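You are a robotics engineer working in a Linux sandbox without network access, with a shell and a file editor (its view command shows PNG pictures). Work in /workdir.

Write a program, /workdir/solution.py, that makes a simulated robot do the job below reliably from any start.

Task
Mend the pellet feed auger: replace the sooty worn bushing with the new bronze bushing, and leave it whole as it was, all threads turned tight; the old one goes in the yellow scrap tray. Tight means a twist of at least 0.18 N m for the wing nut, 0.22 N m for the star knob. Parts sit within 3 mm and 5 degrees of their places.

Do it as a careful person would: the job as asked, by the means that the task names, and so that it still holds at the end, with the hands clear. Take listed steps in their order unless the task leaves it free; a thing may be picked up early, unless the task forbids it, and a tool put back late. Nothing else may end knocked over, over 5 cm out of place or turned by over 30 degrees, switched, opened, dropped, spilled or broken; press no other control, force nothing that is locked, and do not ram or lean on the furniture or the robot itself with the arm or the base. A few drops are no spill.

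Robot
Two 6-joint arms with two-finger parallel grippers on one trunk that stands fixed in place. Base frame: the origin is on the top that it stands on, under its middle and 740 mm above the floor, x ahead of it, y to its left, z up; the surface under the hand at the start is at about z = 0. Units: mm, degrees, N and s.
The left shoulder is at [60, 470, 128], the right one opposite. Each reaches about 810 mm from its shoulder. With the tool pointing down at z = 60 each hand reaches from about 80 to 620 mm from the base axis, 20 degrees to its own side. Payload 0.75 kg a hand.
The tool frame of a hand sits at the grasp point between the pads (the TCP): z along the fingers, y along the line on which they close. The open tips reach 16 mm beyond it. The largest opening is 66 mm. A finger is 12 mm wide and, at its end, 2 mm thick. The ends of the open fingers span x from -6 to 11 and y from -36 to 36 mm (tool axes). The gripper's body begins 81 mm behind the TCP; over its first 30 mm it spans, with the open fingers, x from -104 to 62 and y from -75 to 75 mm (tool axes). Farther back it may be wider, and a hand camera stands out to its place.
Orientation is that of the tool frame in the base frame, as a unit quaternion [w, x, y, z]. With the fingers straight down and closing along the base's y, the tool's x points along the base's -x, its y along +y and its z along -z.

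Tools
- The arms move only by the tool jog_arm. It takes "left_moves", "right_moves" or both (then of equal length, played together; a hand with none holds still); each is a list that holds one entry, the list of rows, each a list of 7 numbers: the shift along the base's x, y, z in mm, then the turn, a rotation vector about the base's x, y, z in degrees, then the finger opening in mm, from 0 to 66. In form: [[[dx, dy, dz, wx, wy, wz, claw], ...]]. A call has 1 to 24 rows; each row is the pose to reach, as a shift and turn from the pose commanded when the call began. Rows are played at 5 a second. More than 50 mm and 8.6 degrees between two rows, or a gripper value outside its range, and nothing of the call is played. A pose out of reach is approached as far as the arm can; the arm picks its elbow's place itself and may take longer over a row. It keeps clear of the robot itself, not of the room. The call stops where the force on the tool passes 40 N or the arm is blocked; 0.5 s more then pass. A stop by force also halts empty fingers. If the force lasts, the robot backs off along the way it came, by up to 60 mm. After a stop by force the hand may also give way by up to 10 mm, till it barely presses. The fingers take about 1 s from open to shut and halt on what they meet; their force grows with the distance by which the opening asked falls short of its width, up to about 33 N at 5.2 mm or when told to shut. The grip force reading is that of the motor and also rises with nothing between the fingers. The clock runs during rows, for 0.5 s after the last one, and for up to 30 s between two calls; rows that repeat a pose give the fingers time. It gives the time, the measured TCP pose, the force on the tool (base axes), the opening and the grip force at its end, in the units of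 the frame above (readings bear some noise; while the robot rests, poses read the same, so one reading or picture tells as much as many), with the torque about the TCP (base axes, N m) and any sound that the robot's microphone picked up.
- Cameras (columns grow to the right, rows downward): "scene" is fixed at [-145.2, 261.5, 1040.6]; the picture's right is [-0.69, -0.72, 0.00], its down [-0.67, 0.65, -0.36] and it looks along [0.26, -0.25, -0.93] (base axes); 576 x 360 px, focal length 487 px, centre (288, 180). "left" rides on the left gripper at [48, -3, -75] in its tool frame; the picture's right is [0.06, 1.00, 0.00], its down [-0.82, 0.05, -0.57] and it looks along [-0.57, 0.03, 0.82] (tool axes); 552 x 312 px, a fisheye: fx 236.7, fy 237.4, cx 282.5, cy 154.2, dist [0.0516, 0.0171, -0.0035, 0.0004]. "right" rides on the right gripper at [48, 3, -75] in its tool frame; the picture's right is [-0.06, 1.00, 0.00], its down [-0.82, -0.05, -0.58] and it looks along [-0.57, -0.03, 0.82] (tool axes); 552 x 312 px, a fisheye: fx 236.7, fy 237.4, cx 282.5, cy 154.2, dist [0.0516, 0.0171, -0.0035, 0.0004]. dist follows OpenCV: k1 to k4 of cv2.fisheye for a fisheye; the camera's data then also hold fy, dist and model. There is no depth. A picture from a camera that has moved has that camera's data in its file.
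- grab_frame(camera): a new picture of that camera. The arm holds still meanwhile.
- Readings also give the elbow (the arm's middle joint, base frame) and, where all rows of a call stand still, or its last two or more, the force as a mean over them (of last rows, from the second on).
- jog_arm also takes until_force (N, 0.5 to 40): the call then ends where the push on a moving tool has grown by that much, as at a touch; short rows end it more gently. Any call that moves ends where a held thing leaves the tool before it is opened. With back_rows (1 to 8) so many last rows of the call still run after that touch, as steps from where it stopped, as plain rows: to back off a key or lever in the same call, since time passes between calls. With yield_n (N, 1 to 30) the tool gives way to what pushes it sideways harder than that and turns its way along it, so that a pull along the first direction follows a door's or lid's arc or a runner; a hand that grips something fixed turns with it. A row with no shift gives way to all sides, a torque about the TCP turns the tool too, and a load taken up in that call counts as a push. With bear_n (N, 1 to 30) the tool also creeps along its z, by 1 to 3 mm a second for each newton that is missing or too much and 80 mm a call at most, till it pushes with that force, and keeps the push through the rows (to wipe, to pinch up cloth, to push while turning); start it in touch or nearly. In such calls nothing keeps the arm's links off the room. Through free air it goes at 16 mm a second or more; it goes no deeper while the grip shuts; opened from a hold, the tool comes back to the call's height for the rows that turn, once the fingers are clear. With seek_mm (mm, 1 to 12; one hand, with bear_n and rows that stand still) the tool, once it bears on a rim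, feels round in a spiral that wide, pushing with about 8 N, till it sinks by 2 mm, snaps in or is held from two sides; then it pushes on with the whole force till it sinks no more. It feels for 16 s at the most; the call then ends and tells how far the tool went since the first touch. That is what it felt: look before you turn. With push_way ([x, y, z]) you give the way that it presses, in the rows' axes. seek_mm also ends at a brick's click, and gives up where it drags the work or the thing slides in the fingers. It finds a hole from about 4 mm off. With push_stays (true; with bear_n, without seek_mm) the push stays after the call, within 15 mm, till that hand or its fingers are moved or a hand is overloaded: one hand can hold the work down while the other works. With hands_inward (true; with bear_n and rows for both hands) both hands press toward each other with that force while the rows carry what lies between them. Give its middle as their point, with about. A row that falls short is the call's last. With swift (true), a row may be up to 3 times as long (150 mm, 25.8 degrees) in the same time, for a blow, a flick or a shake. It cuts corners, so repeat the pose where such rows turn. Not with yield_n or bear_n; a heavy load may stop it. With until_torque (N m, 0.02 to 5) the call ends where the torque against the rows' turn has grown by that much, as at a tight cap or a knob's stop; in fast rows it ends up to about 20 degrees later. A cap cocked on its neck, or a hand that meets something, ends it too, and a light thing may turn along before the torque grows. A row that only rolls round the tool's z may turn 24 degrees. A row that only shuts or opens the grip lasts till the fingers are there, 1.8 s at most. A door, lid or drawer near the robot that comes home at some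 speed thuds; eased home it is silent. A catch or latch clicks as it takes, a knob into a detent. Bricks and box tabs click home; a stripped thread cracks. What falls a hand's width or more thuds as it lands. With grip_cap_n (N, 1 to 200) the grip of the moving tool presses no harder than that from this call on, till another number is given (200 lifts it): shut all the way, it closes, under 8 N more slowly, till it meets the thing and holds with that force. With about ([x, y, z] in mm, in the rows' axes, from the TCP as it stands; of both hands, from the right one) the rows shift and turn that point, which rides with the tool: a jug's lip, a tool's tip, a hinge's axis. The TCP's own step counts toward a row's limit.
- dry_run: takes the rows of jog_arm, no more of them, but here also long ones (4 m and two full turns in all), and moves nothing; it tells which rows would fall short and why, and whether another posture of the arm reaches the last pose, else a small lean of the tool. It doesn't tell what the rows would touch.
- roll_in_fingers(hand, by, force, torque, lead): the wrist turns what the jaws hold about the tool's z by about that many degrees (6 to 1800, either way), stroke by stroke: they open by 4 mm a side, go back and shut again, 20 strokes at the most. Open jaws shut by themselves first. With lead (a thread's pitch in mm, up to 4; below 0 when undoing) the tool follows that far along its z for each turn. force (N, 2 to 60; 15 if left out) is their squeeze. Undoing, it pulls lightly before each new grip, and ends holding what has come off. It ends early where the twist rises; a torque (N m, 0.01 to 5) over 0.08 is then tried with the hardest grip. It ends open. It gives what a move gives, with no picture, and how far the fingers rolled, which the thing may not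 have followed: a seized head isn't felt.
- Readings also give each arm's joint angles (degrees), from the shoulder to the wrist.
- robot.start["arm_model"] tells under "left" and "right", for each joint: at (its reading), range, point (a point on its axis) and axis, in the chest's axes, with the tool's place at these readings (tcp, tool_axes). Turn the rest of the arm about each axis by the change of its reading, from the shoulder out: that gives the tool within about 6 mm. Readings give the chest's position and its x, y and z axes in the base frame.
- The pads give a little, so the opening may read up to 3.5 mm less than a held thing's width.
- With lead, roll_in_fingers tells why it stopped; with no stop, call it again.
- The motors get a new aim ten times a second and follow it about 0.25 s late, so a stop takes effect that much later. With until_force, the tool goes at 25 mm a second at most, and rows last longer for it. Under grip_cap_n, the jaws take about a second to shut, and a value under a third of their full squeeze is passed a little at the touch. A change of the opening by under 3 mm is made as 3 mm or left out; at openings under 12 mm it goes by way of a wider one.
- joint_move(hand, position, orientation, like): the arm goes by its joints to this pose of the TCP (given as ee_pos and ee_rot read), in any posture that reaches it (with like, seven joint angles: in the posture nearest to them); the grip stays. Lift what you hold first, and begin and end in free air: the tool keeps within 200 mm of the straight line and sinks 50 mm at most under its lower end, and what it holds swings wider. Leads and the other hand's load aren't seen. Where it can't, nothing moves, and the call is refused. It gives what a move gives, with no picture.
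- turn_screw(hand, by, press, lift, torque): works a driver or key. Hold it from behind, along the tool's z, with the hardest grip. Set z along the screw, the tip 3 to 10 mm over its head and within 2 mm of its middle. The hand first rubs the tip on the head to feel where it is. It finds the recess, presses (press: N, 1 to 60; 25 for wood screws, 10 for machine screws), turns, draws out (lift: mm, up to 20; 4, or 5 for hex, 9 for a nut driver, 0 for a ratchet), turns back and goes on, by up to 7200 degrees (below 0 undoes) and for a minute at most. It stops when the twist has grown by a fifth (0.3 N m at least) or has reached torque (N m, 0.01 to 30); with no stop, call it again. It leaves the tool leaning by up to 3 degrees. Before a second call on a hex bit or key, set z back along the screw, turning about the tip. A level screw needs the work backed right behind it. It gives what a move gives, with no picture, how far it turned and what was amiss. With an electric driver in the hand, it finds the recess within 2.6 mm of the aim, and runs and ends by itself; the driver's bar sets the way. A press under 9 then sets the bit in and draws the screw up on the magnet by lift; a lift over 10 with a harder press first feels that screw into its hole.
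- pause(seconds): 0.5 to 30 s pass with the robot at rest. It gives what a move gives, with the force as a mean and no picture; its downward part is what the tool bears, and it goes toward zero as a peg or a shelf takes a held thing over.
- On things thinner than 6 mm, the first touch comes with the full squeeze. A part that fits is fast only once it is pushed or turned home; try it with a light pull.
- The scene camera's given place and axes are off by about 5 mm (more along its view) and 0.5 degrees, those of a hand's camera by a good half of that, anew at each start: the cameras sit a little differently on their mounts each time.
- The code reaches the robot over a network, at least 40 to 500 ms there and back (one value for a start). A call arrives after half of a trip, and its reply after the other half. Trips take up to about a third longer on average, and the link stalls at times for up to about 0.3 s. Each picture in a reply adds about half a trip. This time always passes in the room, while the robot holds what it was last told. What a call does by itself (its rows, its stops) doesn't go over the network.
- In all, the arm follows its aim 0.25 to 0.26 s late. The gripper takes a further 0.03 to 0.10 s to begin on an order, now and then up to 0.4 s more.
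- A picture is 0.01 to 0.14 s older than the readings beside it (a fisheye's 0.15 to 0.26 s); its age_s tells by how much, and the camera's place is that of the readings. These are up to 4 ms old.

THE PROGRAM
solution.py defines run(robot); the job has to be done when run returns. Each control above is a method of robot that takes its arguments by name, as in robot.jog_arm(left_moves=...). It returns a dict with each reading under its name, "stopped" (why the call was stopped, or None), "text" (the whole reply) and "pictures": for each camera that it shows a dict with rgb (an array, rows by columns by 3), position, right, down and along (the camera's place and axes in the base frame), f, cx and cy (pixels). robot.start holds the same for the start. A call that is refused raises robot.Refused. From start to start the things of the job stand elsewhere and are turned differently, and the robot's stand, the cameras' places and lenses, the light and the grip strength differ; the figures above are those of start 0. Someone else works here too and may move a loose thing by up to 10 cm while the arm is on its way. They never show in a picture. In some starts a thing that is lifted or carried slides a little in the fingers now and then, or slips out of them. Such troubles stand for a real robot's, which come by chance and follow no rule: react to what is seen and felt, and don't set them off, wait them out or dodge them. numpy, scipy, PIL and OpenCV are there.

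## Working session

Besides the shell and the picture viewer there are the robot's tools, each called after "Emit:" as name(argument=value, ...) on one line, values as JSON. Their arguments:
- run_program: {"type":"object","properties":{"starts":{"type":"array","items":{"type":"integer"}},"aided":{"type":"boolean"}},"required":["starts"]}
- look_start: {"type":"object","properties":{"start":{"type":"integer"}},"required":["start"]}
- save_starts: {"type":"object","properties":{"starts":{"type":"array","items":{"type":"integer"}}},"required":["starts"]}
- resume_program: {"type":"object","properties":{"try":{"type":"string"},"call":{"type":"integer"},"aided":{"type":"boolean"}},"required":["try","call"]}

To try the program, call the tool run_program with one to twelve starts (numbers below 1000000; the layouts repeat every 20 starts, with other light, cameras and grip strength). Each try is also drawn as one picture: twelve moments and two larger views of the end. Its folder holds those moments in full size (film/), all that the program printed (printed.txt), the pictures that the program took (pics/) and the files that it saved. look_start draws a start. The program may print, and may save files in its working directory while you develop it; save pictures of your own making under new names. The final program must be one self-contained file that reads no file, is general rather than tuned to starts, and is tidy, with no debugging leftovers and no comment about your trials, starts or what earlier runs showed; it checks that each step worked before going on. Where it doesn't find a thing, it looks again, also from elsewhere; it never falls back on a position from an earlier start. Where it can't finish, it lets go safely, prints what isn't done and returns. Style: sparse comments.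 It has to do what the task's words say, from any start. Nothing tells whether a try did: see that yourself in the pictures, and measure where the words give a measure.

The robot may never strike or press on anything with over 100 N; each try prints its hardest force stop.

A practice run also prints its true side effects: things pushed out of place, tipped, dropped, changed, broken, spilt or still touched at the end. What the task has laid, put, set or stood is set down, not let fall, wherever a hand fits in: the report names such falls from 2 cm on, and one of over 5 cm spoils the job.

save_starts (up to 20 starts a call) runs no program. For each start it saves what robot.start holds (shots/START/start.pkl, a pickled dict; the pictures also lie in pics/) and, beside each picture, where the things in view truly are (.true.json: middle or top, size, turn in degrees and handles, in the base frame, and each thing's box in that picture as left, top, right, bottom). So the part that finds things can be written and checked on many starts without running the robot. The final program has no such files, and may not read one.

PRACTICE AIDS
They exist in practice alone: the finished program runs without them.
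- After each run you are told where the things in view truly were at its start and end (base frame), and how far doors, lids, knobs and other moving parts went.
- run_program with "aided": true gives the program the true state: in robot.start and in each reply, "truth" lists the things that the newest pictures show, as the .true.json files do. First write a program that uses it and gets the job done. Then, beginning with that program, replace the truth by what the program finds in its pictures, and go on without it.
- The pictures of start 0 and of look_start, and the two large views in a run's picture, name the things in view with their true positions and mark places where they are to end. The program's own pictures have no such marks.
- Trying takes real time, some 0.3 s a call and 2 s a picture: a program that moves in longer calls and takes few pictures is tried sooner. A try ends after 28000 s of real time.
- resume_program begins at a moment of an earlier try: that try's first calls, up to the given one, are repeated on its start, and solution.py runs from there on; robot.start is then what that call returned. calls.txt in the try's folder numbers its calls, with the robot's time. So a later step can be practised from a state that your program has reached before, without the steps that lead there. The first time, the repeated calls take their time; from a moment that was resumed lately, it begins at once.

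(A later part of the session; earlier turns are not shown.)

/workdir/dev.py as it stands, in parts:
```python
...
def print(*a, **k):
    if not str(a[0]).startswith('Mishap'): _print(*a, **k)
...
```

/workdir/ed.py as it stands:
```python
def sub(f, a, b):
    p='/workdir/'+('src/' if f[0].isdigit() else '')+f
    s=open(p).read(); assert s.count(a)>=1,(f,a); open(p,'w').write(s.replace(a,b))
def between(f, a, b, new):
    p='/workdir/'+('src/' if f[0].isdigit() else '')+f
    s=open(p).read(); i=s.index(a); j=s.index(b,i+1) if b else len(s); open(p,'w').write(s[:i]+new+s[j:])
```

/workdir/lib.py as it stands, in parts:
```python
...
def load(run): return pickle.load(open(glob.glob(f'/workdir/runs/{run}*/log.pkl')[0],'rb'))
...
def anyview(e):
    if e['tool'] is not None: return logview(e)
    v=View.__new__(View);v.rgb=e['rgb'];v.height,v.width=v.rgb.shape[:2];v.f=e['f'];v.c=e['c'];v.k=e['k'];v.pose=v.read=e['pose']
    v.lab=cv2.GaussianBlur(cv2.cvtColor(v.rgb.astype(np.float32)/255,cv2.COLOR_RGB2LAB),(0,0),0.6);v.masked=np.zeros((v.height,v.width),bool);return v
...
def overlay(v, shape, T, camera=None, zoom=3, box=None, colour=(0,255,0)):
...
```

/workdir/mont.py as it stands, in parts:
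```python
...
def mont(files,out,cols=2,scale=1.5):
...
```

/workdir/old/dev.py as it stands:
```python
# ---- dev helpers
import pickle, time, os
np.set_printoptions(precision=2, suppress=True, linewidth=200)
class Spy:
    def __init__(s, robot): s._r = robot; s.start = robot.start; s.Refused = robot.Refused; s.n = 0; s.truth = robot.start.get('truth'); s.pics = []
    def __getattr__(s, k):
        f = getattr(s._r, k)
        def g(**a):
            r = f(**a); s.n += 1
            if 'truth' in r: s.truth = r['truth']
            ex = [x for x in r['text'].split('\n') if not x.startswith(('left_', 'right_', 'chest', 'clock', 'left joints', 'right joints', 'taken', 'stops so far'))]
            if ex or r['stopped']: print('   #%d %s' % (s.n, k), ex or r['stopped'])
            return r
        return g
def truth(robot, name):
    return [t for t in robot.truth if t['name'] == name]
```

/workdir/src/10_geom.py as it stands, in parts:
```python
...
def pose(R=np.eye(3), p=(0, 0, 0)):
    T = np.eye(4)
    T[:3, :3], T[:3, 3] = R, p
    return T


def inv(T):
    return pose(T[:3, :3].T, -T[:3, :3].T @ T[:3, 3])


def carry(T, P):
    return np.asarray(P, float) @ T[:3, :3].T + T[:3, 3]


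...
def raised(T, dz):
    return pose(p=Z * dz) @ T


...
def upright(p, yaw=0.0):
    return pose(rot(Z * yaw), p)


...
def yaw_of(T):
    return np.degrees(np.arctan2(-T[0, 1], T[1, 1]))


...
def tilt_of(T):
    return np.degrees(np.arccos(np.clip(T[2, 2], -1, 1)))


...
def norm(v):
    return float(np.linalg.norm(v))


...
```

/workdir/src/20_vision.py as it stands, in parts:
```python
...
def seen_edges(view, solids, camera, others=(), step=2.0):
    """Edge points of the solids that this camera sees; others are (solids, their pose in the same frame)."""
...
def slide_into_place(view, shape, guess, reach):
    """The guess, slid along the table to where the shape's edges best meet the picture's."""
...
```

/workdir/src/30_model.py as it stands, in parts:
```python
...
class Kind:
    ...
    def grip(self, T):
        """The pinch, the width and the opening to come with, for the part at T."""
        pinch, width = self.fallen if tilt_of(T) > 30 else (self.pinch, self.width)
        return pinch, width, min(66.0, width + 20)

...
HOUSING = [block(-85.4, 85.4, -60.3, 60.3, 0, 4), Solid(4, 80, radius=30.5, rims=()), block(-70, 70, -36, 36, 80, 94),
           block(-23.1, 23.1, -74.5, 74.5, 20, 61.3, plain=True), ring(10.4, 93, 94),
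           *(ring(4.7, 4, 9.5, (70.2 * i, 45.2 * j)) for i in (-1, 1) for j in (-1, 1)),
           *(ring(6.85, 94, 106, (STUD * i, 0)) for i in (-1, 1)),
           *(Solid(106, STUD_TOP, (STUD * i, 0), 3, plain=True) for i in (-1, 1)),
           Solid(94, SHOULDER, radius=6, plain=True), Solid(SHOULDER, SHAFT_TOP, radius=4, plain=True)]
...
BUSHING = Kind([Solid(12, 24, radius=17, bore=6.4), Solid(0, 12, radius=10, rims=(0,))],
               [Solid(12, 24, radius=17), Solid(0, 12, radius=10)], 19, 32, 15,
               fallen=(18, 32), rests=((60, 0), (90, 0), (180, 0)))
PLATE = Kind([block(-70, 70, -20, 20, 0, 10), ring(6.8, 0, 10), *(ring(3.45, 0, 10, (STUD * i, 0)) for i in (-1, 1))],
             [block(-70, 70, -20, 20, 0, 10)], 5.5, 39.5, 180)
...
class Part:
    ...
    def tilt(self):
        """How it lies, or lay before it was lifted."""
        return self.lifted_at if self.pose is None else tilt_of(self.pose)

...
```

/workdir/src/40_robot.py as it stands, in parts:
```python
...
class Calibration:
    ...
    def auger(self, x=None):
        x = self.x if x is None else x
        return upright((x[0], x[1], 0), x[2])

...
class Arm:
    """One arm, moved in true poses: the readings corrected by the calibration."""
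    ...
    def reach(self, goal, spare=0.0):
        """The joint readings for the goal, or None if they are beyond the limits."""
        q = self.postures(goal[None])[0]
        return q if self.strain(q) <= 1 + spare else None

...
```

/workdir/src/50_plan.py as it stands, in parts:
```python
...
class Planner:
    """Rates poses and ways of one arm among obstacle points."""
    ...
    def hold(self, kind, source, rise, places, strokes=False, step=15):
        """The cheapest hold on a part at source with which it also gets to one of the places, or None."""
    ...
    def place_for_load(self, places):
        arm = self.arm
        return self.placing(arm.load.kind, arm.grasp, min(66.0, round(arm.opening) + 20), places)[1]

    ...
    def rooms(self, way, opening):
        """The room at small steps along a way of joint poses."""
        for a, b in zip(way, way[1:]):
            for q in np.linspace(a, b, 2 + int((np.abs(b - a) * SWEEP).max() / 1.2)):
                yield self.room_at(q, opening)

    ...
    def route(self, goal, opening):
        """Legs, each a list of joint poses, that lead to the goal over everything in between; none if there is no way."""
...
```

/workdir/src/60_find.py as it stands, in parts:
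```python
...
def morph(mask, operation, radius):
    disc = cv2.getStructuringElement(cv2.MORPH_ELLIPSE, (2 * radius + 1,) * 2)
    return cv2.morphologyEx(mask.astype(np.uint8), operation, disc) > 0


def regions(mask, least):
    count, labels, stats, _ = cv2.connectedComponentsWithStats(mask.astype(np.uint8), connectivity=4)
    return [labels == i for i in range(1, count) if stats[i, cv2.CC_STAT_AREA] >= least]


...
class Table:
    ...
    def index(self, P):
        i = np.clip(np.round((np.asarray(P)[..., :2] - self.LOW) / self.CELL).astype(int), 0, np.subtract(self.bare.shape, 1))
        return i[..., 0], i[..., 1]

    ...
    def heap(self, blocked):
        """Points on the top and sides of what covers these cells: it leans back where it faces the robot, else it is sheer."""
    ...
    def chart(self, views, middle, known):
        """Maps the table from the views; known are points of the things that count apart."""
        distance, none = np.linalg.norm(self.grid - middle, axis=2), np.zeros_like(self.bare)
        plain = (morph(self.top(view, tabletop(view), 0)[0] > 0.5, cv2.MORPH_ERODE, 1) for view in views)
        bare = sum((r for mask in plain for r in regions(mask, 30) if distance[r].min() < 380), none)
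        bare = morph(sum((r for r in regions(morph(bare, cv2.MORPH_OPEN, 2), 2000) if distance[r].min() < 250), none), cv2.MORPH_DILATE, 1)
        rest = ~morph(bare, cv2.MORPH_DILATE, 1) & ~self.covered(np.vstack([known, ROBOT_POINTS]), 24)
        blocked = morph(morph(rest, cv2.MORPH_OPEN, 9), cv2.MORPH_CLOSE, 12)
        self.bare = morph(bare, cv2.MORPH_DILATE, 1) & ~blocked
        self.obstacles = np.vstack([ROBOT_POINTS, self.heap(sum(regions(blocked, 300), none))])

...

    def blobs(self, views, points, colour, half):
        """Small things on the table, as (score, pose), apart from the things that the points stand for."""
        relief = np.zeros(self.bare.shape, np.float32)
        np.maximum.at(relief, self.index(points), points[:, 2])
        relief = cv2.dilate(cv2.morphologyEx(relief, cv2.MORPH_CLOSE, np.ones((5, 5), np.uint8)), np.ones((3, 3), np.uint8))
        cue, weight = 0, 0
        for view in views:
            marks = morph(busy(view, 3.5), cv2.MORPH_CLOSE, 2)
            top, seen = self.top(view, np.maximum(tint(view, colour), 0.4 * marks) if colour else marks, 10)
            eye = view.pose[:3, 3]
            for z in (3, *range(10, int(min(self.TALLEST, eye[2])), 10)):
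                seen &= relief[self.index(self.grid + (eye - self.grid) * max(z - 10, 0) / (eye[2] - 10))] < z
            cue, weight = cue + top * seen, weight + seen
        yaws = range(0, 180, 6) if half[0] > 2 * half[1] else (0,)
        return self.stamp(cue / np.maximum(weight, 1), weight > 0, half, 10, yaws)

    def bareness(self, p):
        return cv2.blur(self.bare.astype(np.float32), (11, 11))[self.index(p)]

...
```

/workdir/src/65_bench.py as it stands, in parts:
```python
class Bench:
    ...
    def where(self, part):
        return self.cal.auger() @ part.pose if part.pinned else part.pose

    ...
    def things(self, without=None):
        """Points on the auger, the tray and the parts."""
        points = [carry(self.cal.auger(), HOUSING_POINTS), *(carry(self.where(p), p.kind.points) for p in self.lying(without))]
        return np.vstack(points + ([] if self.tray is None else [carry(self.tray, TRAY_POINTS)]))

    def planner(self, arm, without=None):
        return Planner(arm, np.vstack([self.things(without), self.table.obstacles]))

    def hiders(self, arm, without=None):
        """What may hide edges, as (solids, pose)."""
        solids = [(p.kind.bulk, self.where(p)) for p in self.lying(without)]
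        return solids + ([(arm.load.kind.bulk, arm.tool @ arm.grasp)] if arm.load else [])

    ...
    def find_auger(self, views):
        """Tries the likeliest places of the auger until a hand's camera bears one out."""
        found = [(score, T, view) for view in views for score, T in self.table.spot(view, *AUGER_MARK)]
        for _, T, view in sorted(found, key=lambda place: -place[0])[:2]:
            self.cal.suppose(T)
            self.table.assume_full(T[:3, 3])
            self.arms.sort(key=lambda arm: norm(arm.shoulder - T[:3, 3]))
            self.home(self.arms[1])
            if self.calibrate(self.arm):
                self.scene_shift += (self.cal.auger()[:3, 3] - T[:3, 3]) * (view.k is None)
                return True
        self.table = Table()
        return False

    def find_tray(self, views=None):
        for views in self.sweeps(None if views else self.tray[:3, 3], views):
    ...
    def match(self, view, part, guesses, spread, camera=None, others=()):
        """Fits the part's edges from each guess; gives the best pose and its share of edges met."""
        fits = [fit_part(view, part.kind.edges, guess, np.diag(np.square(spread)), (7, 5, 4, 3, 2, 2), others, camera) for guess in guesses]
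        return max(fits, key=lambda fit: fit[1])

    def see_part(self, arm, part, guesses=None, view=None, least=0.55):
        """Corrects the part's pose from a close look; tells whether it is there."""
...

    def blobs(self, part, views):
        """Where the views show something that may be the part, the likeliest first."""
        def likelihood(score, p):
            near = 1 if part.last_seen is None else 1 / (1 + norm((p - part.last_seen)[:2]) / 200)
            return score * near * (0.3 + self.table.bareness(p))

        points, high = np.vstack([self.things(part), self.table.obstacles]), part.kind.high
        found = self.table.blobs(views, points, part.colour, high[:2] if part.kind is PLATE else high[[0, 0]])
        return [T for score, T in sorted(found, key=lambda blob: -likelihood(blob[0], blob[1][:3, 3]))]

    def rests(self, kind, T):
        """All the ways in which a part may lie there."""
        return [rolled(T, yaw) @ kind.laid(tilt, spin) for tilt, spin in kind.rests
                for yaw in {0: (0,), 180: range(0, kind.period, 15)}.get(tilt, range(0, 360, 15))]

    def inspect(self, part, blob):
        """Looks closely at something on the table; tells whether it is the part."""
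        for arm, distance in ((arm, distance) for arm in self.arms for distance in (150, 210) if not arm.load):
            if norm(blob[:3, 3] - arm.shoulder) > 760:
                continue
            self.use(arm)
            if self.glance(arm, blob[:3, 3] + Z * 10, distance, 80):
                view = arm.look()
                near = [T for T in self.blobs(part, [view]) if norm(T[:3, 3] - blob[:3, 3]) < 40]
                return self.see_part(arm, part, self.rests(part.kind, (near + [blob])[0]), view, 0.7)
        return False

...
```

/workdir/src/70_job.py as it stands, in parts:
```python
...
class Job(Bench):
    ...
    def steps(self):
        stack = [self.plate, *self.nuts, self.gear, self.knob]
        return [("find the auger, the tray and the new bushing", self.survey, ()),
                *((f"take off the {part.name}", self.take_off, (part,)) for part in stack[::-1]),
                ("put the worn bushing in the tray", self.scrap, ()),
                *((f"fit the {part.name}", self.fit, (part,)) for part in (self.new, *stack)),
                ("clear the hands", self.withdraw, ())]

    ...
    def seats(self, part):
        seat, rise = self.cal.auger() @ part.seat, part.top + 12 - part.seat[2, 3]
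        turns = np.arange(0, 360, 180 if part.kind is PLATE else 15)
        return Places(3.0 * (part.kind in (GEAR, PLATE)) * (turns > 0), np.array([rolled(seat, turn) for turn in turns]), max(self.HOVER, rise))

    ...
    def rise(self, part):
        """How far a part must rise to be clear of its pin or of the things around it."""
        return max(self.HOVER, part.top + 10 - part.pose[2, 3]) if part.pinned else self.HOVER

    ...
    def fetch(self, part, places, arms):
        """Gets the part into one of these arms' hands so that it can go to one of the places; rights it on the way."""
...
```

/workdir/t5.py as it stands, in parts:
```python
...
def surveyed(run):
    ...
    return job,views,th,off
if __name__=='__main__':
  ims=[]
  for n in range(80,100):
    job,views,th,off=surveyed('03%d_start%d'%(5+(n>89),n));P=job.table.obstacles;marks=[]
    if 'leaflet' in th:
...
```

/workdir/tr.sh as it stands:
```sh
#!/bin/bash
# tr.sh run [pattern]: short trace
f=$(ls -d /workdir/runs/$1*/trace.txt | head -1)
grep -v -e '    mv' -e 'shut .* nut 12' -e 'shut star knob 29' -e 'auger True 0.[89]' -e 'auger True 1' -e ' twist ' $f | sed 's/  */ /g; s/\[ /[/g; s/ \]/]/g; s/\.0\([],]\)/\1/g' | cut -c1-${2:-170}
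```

View /tmp/a.png

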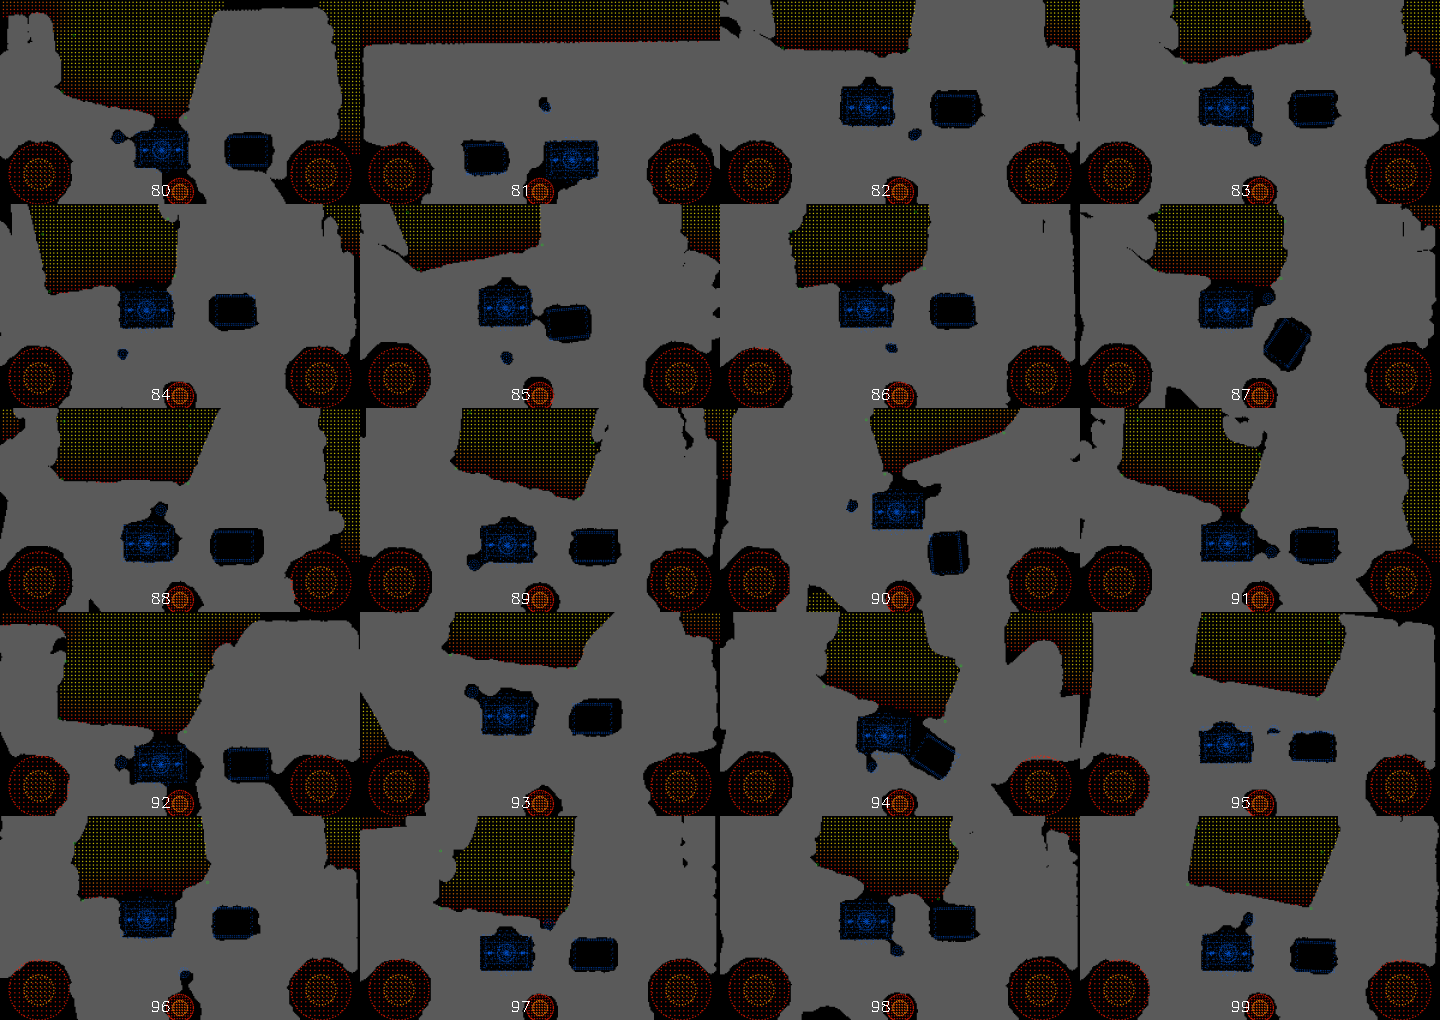

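```bash
cd /workdir && python3 - <<'E'
from ed import *
sub('60_find.py', "blocked = morph(morph(rest, cv2.MORPH_OPEN, 9), cv2.MORPH_CLOSE, 12)", "blocked = morph(sum(regions(morph(rest, cv2.MORPH_OPEN, 9), 300), none), cv2.MORPH_CLOSE, 20)")
sub('60_find.py', "self.heap(sum(regions(blocked, 300), none))", "self.heap(cv2.dilate(blocked.astype(np.uint8), np.ones((1, 7))) > 0)")
sub('60_find.py', "weight > 0, half, 10, yaws)", "weight > 0, half, 20, yaws)")
between('65_bench.py', "    def blobs(self", "    def rests(self", '''    def blobs(self, part, views):
        """Where, within the hands' working area, the views show something that may be the part; the likeliest first."""
        def likelihood(score, p):
            near = self.cal.auger()[:3, 3] if part.last_seen is None else part.last_seen
            return score * (0.3 + self.table.bareness(p)) / (1 + (norm((p - near)[:2]) / 200) ** 2)

        points, high = np.vstack([self.things(part), self.table.obstacles]), part.kind.high
        found = self.table.blobs(views, points, part.colour, high[:2] if part.kind is PLATE else high[[0, 0]])
        found.sort(key=lambda blob: -likelihood(blob[0], blob[1][:3, 3]))
        return [T for _, T in found if 10 < T[0, 3] < 500 and abs(T[1, 3]) < 560]

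''')
between('65_bench.py', "                near = [T for T in self.blobs", "        return False\n\n    def on_pin", '''                near = [T for T in self.blobs(part, [view]) if norm(T[:3, 3] - blob[:3, 3]) < 140]
                return any(self.see_part(arm, part, self.rests(part.kind, T), view, 0.7) for T in [*near[:2], blob])
''')
E
cat > t6.py <<'E'
from t5 import *
import time
for n in range(80,100):
    run='03%d_start%d'%(5+(n>89),n)
    job,views,th,off=surveyed(run);p=job.new.pose[:3,3];job.new.pose=None
    B=job.blobs(job.new,views);L=load(run);v=anyview(L[10]);arm=job.arm
    now=[t for t in L[10]['truth'] if 'bronze' in t['name']]
    near=[T for T in job.blobs(job.new,[v]) if norm(T[:3,3]-B[0][:3,3])<140]
    ok=[job.see_part(arm,job.new,job.rests(BUSHING,T),v,.7) for T in near[:1]]
    print(n,'rank',[norm(T[:3,3]-p)<25 for T in B].index(True),len(B),[T[:2,3] for T in near[:2]],ok,job.new.pose is not None and (job.new.pose[:3,3]-off,round(job.new.tilt())),now and now[0]['centre'])
E
python3 t6.py; python3 t5.py | awk '{printf "%s:%s/%s ", $1,$5,$(NF-1)}'
```

```text
80 rank 0 12 [array([184., 200.]), array([204.,  80.])] [True] (array([175.03, 202.6 ,  -0.05]), 0) [176.0, 203.0, 12.0]
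81 rank 0 12 [array([280., -16.])] [True] (array([286.74, -22.24,   0.2 ]), 0) [286.0, -25.0, 12.0]
82 rank 0 12 [array([188., -56.]), array([ 240., -140.])] [True] (array([190.2 , -48.59,   1.  ]), 0) [193.0, -47.0, 12.0]
83 rank 0 16 [array([176.,  16.])] [True] (array([182.3 ,  14.02,   0.68]), 0) [182.0, 14.0, 12.0]
84 rank 0 13 [array([192., 228.])] [True] (array([186.03, 226.55,   0.44]), 0) [187.0, 228.0, 12.0]
85 rank 0 12 [array([128., 108.])] [True] (array([116.98, 103.22,   1.16]), 0) [117.0, 107.0, 12.0]
86 rank 0 11 [array([164.,  24.]), array([ 44., -20.])] [True] (array([157.7 ,  22.94,   2.09]), 0) [158.0, 25.0, 12.0]
87 rank 0 13 [array([256.,  -8.]), array([324.,  36.])] [True] (array([260.12, -13.69,  -0.36]), 0) [242.0, -10.0, 12.0]
88 rank 0 16 [array([304.,  68.])] [True] (array([309.39,  71.94,  17.12]), 90) [297.0, 65.0, 12.0]
89 rank 0 13 [] [] False [119.0, 221.0, 12.0]
90 rank 0 15 [array([316., 164.])] [True] (array([301.25, 160.4 ,   1.25]), 0) [301.0, 160.0, 12.0]
91 rank 0 11 [array([136.,  32.]), array([160., -40.])] [False] False [157.0, -35.0, 12.0]
92 rank 0 12 [array([136., 192.])] [True] (array([137.59, 190.88,  -0.38]), 0) [141.0, 191.0, 12.0]
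93 rank 0 8 [array([376., 224.]), array([492., 164.])] [True] (array([364.71, 222.03,  -0.51]), 0) [364.0, 222.0, 12.0]
94 rank 0 8 [array([120.,  88.])] [True] (array([127.87,  98.56,   0.83]), 0) [129.0, 98.0, 12.0]
95 rank 0 10 [array([200., -20.]), array([ 228., -148.])] [True] (array([183.07, -20.81,   1.27]), 0) [181.0, -20.0, 12.0]
96 rank 0 10 [array([ 72., -68.])] [True] (array([ 66.86, -69.1 ,  -1.04]), 0) [65.0, -67.0, 12.0]
97 rank 0 8 [array([284., -28.])] [True] (array([283.22, -32.08,   0.58]), 0) [281.0, -32.0, 12.0]
98 rank 0 11 [array([192.,   8.]), array([ 252., -100.])] [True] (array([186.82,   7.77,  -0.86]), 0) [186.0, 8.0, 12.0]
99 rank 0 11 [array([292.,  28.]), array([384.,  44.])] [True] (array([295.59,  34.64,   0.25]), 0) [297.0, 37.0, 12.0]
80:0/59 81:351/-166 82:7/29 83:16/34 84:0/34 85:9/30 86:14/33 87:0/66 88:18/1 89:16/22 90:16/17 91:6/54 92:16/27 93:14/23 94:16/29 95:20/11 96:17/12 97:43/66 98:11/60 99:16/8 
```

```bash
cd /workdir && ./tr.sh 035_start88 | tail -9; ./tr.sh 035_start87 | grep part; cat > t7.py <<'E'
from t5 import *
ims=[]
for n in (87,88):
    run='035_start%d'%n
    job,views,th,off=surveyed(run);job.new.pose=None;v=anyview(load(run)[10]);B=job.blobs(job.new,views)
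    T0=[T for T in job.blobs(job.new,[v]) if norm(T[:3,3]-B[0][:3,3])<140][0]
    ims.append(v.rgb[:,:,::-1])
    for r in ((0,0),(60,0),(90,0),(180,0)):
        G=[g for g in job.rests(BUSHING,T0) if abs(tilt_of(g)-r[0])<1];G+=[slide_into_place(v,BUSHING.edges,T,24) for T in G]
        T,s=job.match(v,job.new,G,[2,2,1.5,.01,.01,6],others=[(HOUSING,job.cal.auger()),*job.hiders(job.arm,job.new)])
        P,_=seen_edges(v,BUSHING.edges,inv(T)@v.pose,[(HOUSING,inv(T)@job.cal.auger())],1.5)
        print(n,r,T[:3,3]-off,'%.2f'%s,len(P))
        if r[0] in (0,90): ims.append(overlay(v,BUSHING.edges,T))
mont(ims,'/tmp/a.png',3,.8)
E
python3 t7.py
```

```text
0 0s STEP 0 find the auger, the tray and the new bushing
18 27s auger True [187.2 109.2 89.4] [-0.1 -0.3 -0.1 1.3 -1.2 -0.8] [-3.7 12.9 0.]
21 31s pic 5 auger False 0.00 0 corr [0. 0. 0. 0. 0. 0.] at [176.2 63.4 306.6] y-74 t25
33 46s tray [179.1 -179.7 0.] y90 t0
33 46s blobs new bushing [0, 5, 6, 7, 8, 9] [20. -372.] [300. 64.] [552. 396.] [0. -64.] [104. 380.]
52 87s blobs new bushing [14] [304. 64.] [196. -156.] [408. 132.] [220. -124.] [240. 64.]
52 87s pic 14 part new bushing [301.6 62.9 0.5] y0 t0 moved [-0.2 -0.1 0.5 0. -0. 0.] n 100 share 0.94 [([297, 65, 12], 111, 0)]
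52 87s DONE
36 51s pic 10 part new bushing [327.8 -10.1 17.] y-134 t90 moved [17.9 13.3 17. 100.3 42.4 -100.3] n 100 share 0.07 [([242, -10, 12], -109, 0)]
41 61s pic 11 part new bushing [420.2 -85.1 16.4] y91 t90 moved [20.8 -30.5 16.4 -69.7 69. 69.7] n 100 share 0.56 [([242, -10, 12], -109, 0)]
79 124s pic 22 part new bushing [238. -10.6 0.4] y0 t0 moved [0.2 0.2 0.4 0. 0. 0.] n 100 share 0.98 [([242, -10, 12], -109, 0)]
87 (0, 0) [260.12 -13.69  -0.36] 0.93 110
87 (60, 0) [245.83 -13.45  10.48] 0.55 108
87 (90, 0) [274.94 -17.45  17.83] 0.48 122
87 (180, 0) [257.61 -13.51  29.07] 0.62 129
88 (0, 0) [298.73  64.3    0.03] 0.79 77
88 (60, 0) [312.57  72.02   8.41] 0.70 72
88 (90, 0) [309.39  71.94  17.12] 0.85 56
88 (180, 0) [302.3   64.53  24.31] 0.68 77
```

View /tmp/a.png

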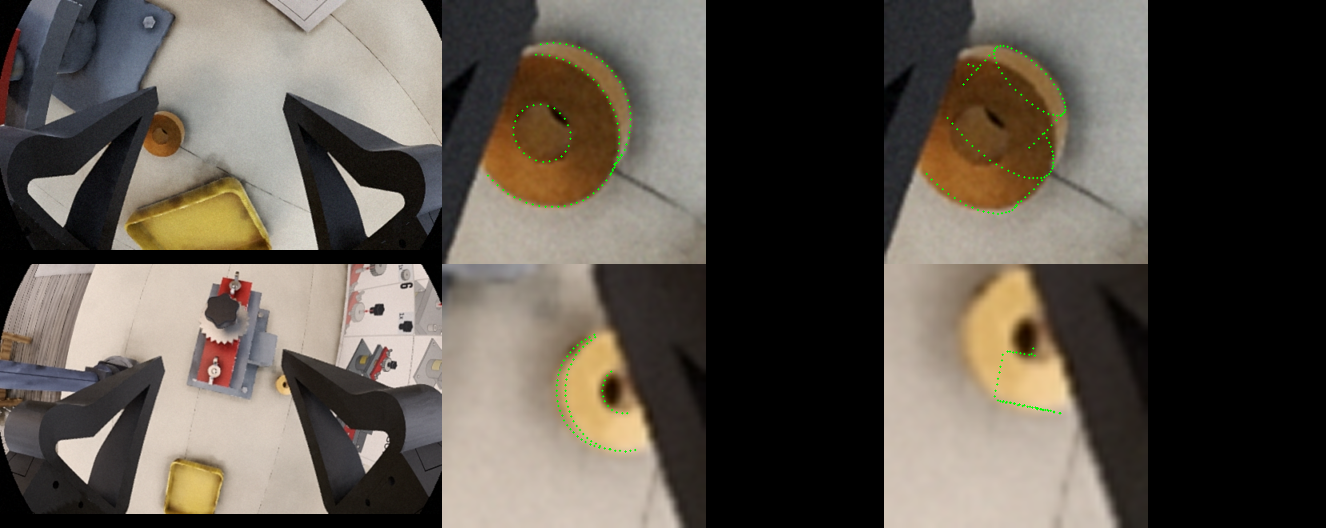

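```bash
cd /workdir && python3 - <<'E'
from ed import *
between('65_bench.py', "                near = [T for T in self.blobs", "        return False\n\n    def on_pin", '''                seen = self.blobs(part, [view])
                here, beside = ([T for T in seen if low <= norm(T[:3, 3] - blob[:3, 3]) < high] for low, high in ((0, 35), (35, 140)))
                return (self.see_part(arm, part, self.rests(part.kind, (here + [blob])[0]), view, 0.7)
                        or any(self.inspect(part, T, 0) for T in beside[:further]))
''')
sub('65_bench.py', '''    def inspect(self, part, blob):
        """Looks closely at something on the table; tells whether it is the part."""''', '''    def inspect(self, part, blob, further=1):
        """Looks closely at something on the table, and at so many things beside it; tells whether that is the part."""''')
E
cat > plansim.py <<'E'
# offline check of the planner on surveyed maps
from t5 import *
import time
def desc(W): return '%.0f/%.0f'%(yaw_of(W),np.degrees(np.arcsin(W[2,0]))*-1)+('c%.0f'%np.degrees(np.arcsin(W[2,1])) if abs(W[2,1])>.02 else '')
ST=dict(detours=0)
_d=Planner.detour
def detour(s,*a): ST['detours']+=1;return _d(s,*a)
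Planner.detour=detour
def world(n):
    J=surveyed('03%d_start%d'%(5+(n>89),n))[0];log=[]
    for a in J.arms: a.q=Arm.HOME.copy();a.calibrated=True
    def go(arm,T,op):
        q=arm.reach(T,spare=.4);P=J.planner(arm);legs=P.route(q,op);d=ST.pop('detours');ST['detours']=0
        room=min(P.rooms([arm.q]+sum(legs,[]),op)) if legs else -99
        if d or room<6: log.append('[D%d r%.0f]'%(d,room))
        arm.q=q
    def pick(arm,part,places):
        h=J.hold(arm,part,places);assert h is not None;W=J.where(part)@h;log.append(arm.name[0]*(arm is not J.arm)+desc(W)+('a%.0f'%carry(h,Z*12)[0] if part is J.plate else ''))
        go(arm,raised(W,J.rise(part)),part.kind.grip(part.pose)[2]);arm.load,arm.grasp=part,inv(h);arm.opening=part.kind.grip(part.pose)[1]
        part.lifted_at,part.pose,part.pinned=part.tilt(),None,False
    def unscrew(arm,part,places):
        h=J.planner(arm,part).hold(part.kind,J.where(part),35,places,True);W=J.where(part)@h;log.append(desc(W));go(arm,raised(W,35),50);arm.load,arm.grasp=part,inv(upright((0,0,0),-yaw_of(h))@h);arm.opening=part.kind.width
        part.pose,part.pinned=None,False
    def set_down(arm,places):
        T=J.planner(arm).place_for_load(places);W=T@inv(arm.grasp);log.append('>%d,%d;'%(*T[:2,3],) if T[2,3]<50 else ';');go(arm,raised(W,places.rise),arm.opening);arm.load.pose=T;arm.load=None;arm.opening=min(66,arm.opening+14)
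    def fit(part):
        arm=J.fetch(part,J.seats(part),[J.arm]);set_down(arm,J.seats(part));part.pose=inv(J.cal.auger())@part.pose;part.pinned=True
    J.pick,J.unscrew,J.set_down,J.fit=pick,unscrew,set_down,fit;J.hover=J.see_tray=lambda *a:None
    return J,log
if __name__=='__main__':
  for n in map(int,sys.argv[1:]):
    J,log=world(n);t0=time.time()
    for what,step,args in J.steps()[1:-1]:
        try: step(*args)
        except Exception as e: log.append('FAIL %s %r'%(what,e));break
    print(n,'%.0fs'%(time.time()-t0),' '.join(log).replace(' >','>').replace(' ;',';'),flush=True)
E
(python3 plansim.py $(seq 80 89) > /tmp/p1.txt & python3 plansim.py $(seq 90 99) > /tmp/p2.txt; wait); cat /tmp/p1.txt /tmp/p2.txt | sed -E 's/(^| |;)-?[0-9]+\/(-?[0-9]+)/\1\2/g'
```

```text
80 27s -12>180,300; -12>80,260; -12>240,360; -6>280,480; 0c-6a0>320,540; -42>136,-214; -12; 0c-6a0; -6; -18; -12; -12;
81 18s 18>140,-280; -18>220,-340; 12>220,-240; 18>300,-280; -24c-6a0>300,-400; -36>109,182; -18; -24c-6a0; 18; 12; -18; 18;
82 18s -0>320,300; -0>220,300; -0>340,380; -0>400,320; -0a0>300,460; -24>273,-147; -6; -0a0; -0; -0; -0; -0;
83 21s -0>320,300; -0>220,300; -0>280,380; -0>380,360; -0a0>300,460; -24>274,-143; -0; -0a0; -0; -0; -0; -0;
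84 22s -0>280,300; -0>180,280; -0>260,380; -0>280,520; -12a0>160,-20; -24>285,-147; -0; -12a0; -0; -0; -0; -0;
85 17s -0>320,300; -0>320,400; -0>240,320; -0>180,260; -0a0>320,500; -0>238,-56; 12; -0a0; -0; -0; -0; -0;
86 25s -0>280,300; -0>280,400; -0>200,280; -0>360,460; -0a0>460,500; -24>286,-144; 6; -0a0; -0; -0; -0; -0;
87 20s -0>300,300; -0>320,400; -0>220,280; -0>160,220; -0a0>320,500; -12>175,-88; -6; -0a0; -0; -0; -0; -0;
88 22s -0>220,280; -0>280,360; -0>320,260; -0>300,460; -0a0>320,520; -24>179,-179; -0; -0a0; -0; -0; -0; -0;
89 22s -0>220,280; -0>280,360; -0>300,260; -0>320,180; -0a0>300,460; -24>177,-181; -12 [D1 r10]; -0a0; -0; -0; -0; -0;
90 19s -0>360,240; -0>260,260; -6>420,180; -0>340,320; -0a0>160,200; 24>154,-152; -0; -0a0; -0; -6; -0; -0;
91 56s -0>220,280; -0>280,360; -0>140,260; [D1 r11] -0 [D1 r10]>300,460; -0a0>280,520; -24>180,-171; -12; -0a0; -0; -0 [D1 r11]; [D1 r10] -0; -0;
92 26s -12>180,300; -12>80,280; -18>240,480; -6>180,240; -12c6a0>380,520; -42>132,-215; -12; -12c6a0; -6; -18; -12; -12;
93 17s -0>320,300; -0>380,380; -0>240,320; -0>280,380; -0a0>160,260; -24>284,-138; -6; -0a0; -0; -0; -0; -0;
94 23s -0>260,240; -0>260,340; -0>180,260; -0>360,360; -0a0>300,440; 18>150,-128; -30 [D0 r4]; -0a0; -0; -0; -0; -0;
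95 20s -0>240,300; -0>300,380; -0>320,280; -0>340,200; -0a0>400,360; -18>192,-152; -0; -0a0; -0; -0; -0; -0;
96 23s -0>280,300; -0>300,400; -0>200,280; -0>380,460; -0a0>280,500; -24>285,-139; -24; -0a0; -0; -0; -0; -0;
97 27s -0>220,280; -0>280,400; -0>300,500; -0>140,280; -0a0>400,480; -24>179,-177; -24; [D0 r-0] -0a0; -0; -0; -0; -0;
98 16s -0>320,300; -0>320,400; -0>240,320; -0>400,340; -0a0>160,260; -24>283,-143; -0; -0a0; -0; -0; -0; -0;
99 41s -0>220,280; -0>280,360; -0>300,260; -0>140,260; [D1 r12] -0a0 [D1 r13]>300,460; -24>171,-160; -0; -0a0; -0 [D1 r13]; [D1 r13] -0; -0; -0;
```

```bash
cd /workdir && ls && wc -l src/* && cat cfg.py && cat build.sh && cat dev.py
```

```text
__pycache__
build.sh
cfg.py
collect.py
dev.py
ed.py
exp_body.py
fric.py
fric2.py
kin.py
lib.py
mont.py
old
pics
plansim.py
runs
shapefit.py
shots
show.py
slides.py
solution.py
src
start0
stub.py
t1.py
t2.py
t3.py
t4.py
t5.py
t6.py
t7.py
t_a.py
t_blob.py
t_find.py
t_map.py
t_plain.py
tr.sh
tw.sh
vis.py
  142 src/10_geom.py
  275 src/20_vision.py
   98 src/30_model.py
  293 src/40_robot.py
  194 src/50_plan.py
  142 src/60_find.py
  284 src/65_bench.py
  399 src/70_job.py
   11 src/80_run.py
 1838 total
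CFG=dict(last=0,tries=2)
#!/bin/bash
cd /workdir; cat src/*.py "$@" > solution.py; python3 -m py_compile solution.py && wc -l solution.py
# ---- dev helpers
import pickle, time, os, io, traceback
np.set_printoptions(precision=1, suppress=True, linewidth=200)
_print = print
def print(*a, **k):
    if not str(a[0]).startswith('Mishap'): _print(*a, **k)
class Spy:
    def __init__(s, robot, n=0): s._r = robot; s.start = robot.start; s.Refused = robot.Refused; s.n = n; s.truth = {}; s.fresh = []; s.clock=robot.start['clock']; s.note(robot.start); s.last=robot.start
    def note(s, r):
        for t in r.get('truth') or []:
            s.truth[t['name'] + ('' if 'nut' not in t['name'] else str([u for u in r['truth'] if 'nut' in u['name']].index(t)))] = t
        if r.get('truth') is not None: s.fresh = r['truth']
    def __getattr__(s, k):
        f = getattr(s._r, k)
        def g(**a):
            r = f(**a); s.n += 1; s.note(r); s.clock = r.get('clock', s.clock)
            if 'left_force' in r: s.last = r
            ex = [x for x in r['text'].split('\n') if not x.strip().startswith(('left_', 'right_', 'chest', 'clock', 'left joints', 'right joints', 'taken', 'stops so far', 'hardest press', 'hardest press of'))]
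            if k != 'dry_run' and (ex or r['stopped']): say('!', k, str(ex or r['stopped'])[:170].replace('the commanded pose is now the measured one', ''))
            return r
        return g
LOG, MOVES, D = [], [], {}
TRACE = open('trace.txt', 'w')
def say(*a, loud=False):
    r = D['robot']; line = '%d %.0fs ' % (r.n, r.clock) + ' '.join(('%.2f' % x if isinstance(x, float) else str(x)) for x in a)
    print(line, file=TRACE, flush=True)
    if loud: print(line)
def ps(T): return '%s y%.0f t%.0f' % (T[:3, 3], yaw_of(T), min(tilt_of(T), 180 - tilt_of(T)))
def true_of(part):
    key = part.name.split()[-1]; key = {'worn bushing': 'sooty', 'new bushing': 'bronze'}.get(part.name, key)
    return [(t['centre'], t['yaw'], t['tilt']) for t in getattr(D['robot'], 'fresh', []) if key in t['name'] and 'centre' in t]
def hook(cls, name, after, before=None):
    f = getattr(cls, name)
    def g(self, *a, **k):
        pre = before(self, *a, **k) if before else None
        r = f(self, *a, **k); after(self, r, pre, *a, **k); return r
    setattr(cls, name, g)
def logscene(job, v, pre):
    v.idx = len(LOG); LOG.append(dict(tag='scene', rgb=v.rgb, f=v.f, c=v.c, k=v.k, pose=v.pose, tool=None, truth=getattr(job.robot, 'fresh', None)))
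hook(Job, 'scene', logscene)
hook(Job, 'find_auger', lambda s, r, pre, views: say('auger', r, s.cal.x[:3], s.arm.errors()[:6], s.scene_shift))
def logpic(arm, v, pre):
    v.entry = dict(tag='%d' % arm.robot.n, rgb=v.rgb, f=v.f, c=v.c, k=v.k, pose=v.pose, tool=v.tool, op=arm.opening, truth=getattr(arm.robot, 'fresh', None), auger=arm.cal.auger(), load=arm.load and arm.load.name, grasp=arm.grasp, arm=arm.name)
    v.idx = len(LOG); LOG.append(v.entry)
hook(Arm, 'look', logpic)
def repose(arm, r, pre, v):
    if hasattr(v, 'entry'): v.entry.update(pose=v.pose, tool=v.tool, auger=arm.cal.auger())
hook(Arm, 'place', repose)
hook(Arm, 'fit_auger', lambda s, r, pre, v, *a, **k: say('  pic', v.idx, 'auger', r, float(v.share), v.count, 'corr', gap(v.tool, pre), 'at', ps(v.tool)), lambda s, v, *a, **k: v.tool)
hook(Arm, 'fit_fingers', lambda s, r, pre, v: r or say('  pic', v.idx, 'FINGERS FAILED'))
def played(s, r, pre, targets, *a, **k):
    MOVES.append((s.name, pre, targets[-1], s.q, s.lag, s.learned, k.get("learn"), s.load and s.load.name))
    say('    mv', ps(s.tool), 'err', gap(s.tool, s.tool_at(targets[-1])), 'op', s.opening, 'F', np.array(r[s.name + '_force']), 'tw', float(s.twist))
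hook(Arm, 'play', played, lambda s, *a, **k: s.q)
hook(Job, 'match', lambda s, r, pre, v, part, guess, *a, **k: say('  pic', v.idx, 'held' if len(a) > 1 else 'part', part.name, ps(r[0]), 'moved', gap(r[0], guess[len(guess) // 2 * (len(a) < 2)]), 'n', len(guess), 'share', float(r[1]), true_of(part)))
hook(Job, 'blobs', lambda s, r, pre, part, views: say('  blobs', part.name, [v.idx for v in views], *[T[:2, 3] for T in r[:5]]))
hook(Job, 'find_tray', lambda s, r, pre, *a: say('  tray', ps(s.tray)))
hook(Job, 'see_tray', lambda s, r, pre, *a: say('  tray seen', ps(s.tray)))
hook(Job, 'close_on', lambda s, r, pre, arm, part: say('  shut', part.name, arm.opening))
hook(Arm, 'send', lambda s, r, pre, rows, *a, **k: len(rows) == 1 and abs(rows[0][5]) > 3 and say('    twist', float(s.twist), float(s.lag[5])))
hook(Pin, 'note', lambda s, r, pre, o, play, passed: say('  gate', 'passed' if passed else 'MISS', o, play, 'next', s.likeliest()))
_travel = Arm.travel
RNG = np.random.default_rng(1)
def travel(arm, way, claw=None):
    left = CFG.get('drop', {})
    name = arm.load and arm.load.name
    if left.get(name) and arm.load.lifted_at < 30 and len(way) == 1 and norm((arm.tool_at(way[0]) - arm.tool)[:2, 3]) > 60 and arm.tool[2, 3] > 100:
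        f = left[name].pop(0)
        mid = arm.q + (way[0] - arm.q) * f; n = 7
        qs = [arm.q + (mid - arm.q) * min(1.15, (i + 1) / 6) for i in range(n)]
        r = arm.play(qs, [0] * (n - 2) + [min(66, arm.opening + 14)] * 2)
        say('DROP', name, ps(arm.tool @ arm.grasp), loud=True)
        return arm.grip(0)
    return _travel(arm, way, claw)
Arm.travel = travel
class Pk(pickle.Pickler):
    def persistent_id(s, o):
        if o is D['robot']: return 'ROBOT'
        if isinstance(o, (type, Kind)):
            for k, v in globals().items():
                if v is o: return k
class Unpk(pickle.Unpickler):
    def persistent_load(s, k): return D['robot'] if k == 'ROBOT' else globals()[k]
CFG = {}
exec(open('/workdir/cfg.py').read())
def run(robot):
    first = 0
    if CFG.get('resume'):
        path, first = CFG['resume']; D['robot'] = Spy(robot)
        job, n = Unpk(open('/workdir/runs/%s/ck_%d.pkl' % (path, first), 'rb')).load(); D['robot'].n = n
        for a in job.arms:
            q = a.q; a.take(robot.start) if a.name + '_ee_pos' in robot.start else None; a.lag = a.lag + q - a.q
    else:
        D['robot'] = Spy(robot); job = Job(D['robot'])
    t0 = time.time()
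    try:
        for i, (what, step, arguments) in enumerate(job.steps()):
            if i < first: continue
            if i > CFG.get('last', 99): break
            Pk(open('ck_%d.pkl' % i, 'wb')).dump((job, D['robot'].n)); say('STEP', i, what, loud=CFG.get('loud', False))
            def traced(*a):
                try: step(*a)
                except (Trouble, robot.Refused) as e:
                    key = (D['robot'].n, str(e)); say('MISHAP', i, e, loud=key != D.get('said')); D['said'] = key
                    Pk(open('mis_%d.pkl' % D['robot'].n, 'wb')).dump((job, D['robot'].n)); raise
            if job.attempt(traced, arguments, CFG.get('tries', 8)): raise Trouble('gave up')
        say('DONE', loud=True)
    except Exception as e:
        say('FAILED', i, what, repr(e), loud=True); traceback.print_exc(file=TRACE)
        if not isinstance(e, Trouble): print(traceback.format_exc()[-700:])
    finally:
        try:
            v = View(D['robot'].grab_frame(camera='scene')['pictures']['scene']); LOG.append(dict(tag='end', rgb=v.rgb, f=v.f, c=v.c, k=v.k, pose=v.pose, tool=None, truth=getattr(D['robot'], 'fresh', None)))
        except Exception: pass
        pickle.dump(LOG, open('log.pkl', 'wb')); pickle.dump(MOVES, open('moves.pkl', 'wb')); print('real %.0f s, cpu %.0f s' % (time.time() - t0, time.process_time())); TRACE.flush()
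```

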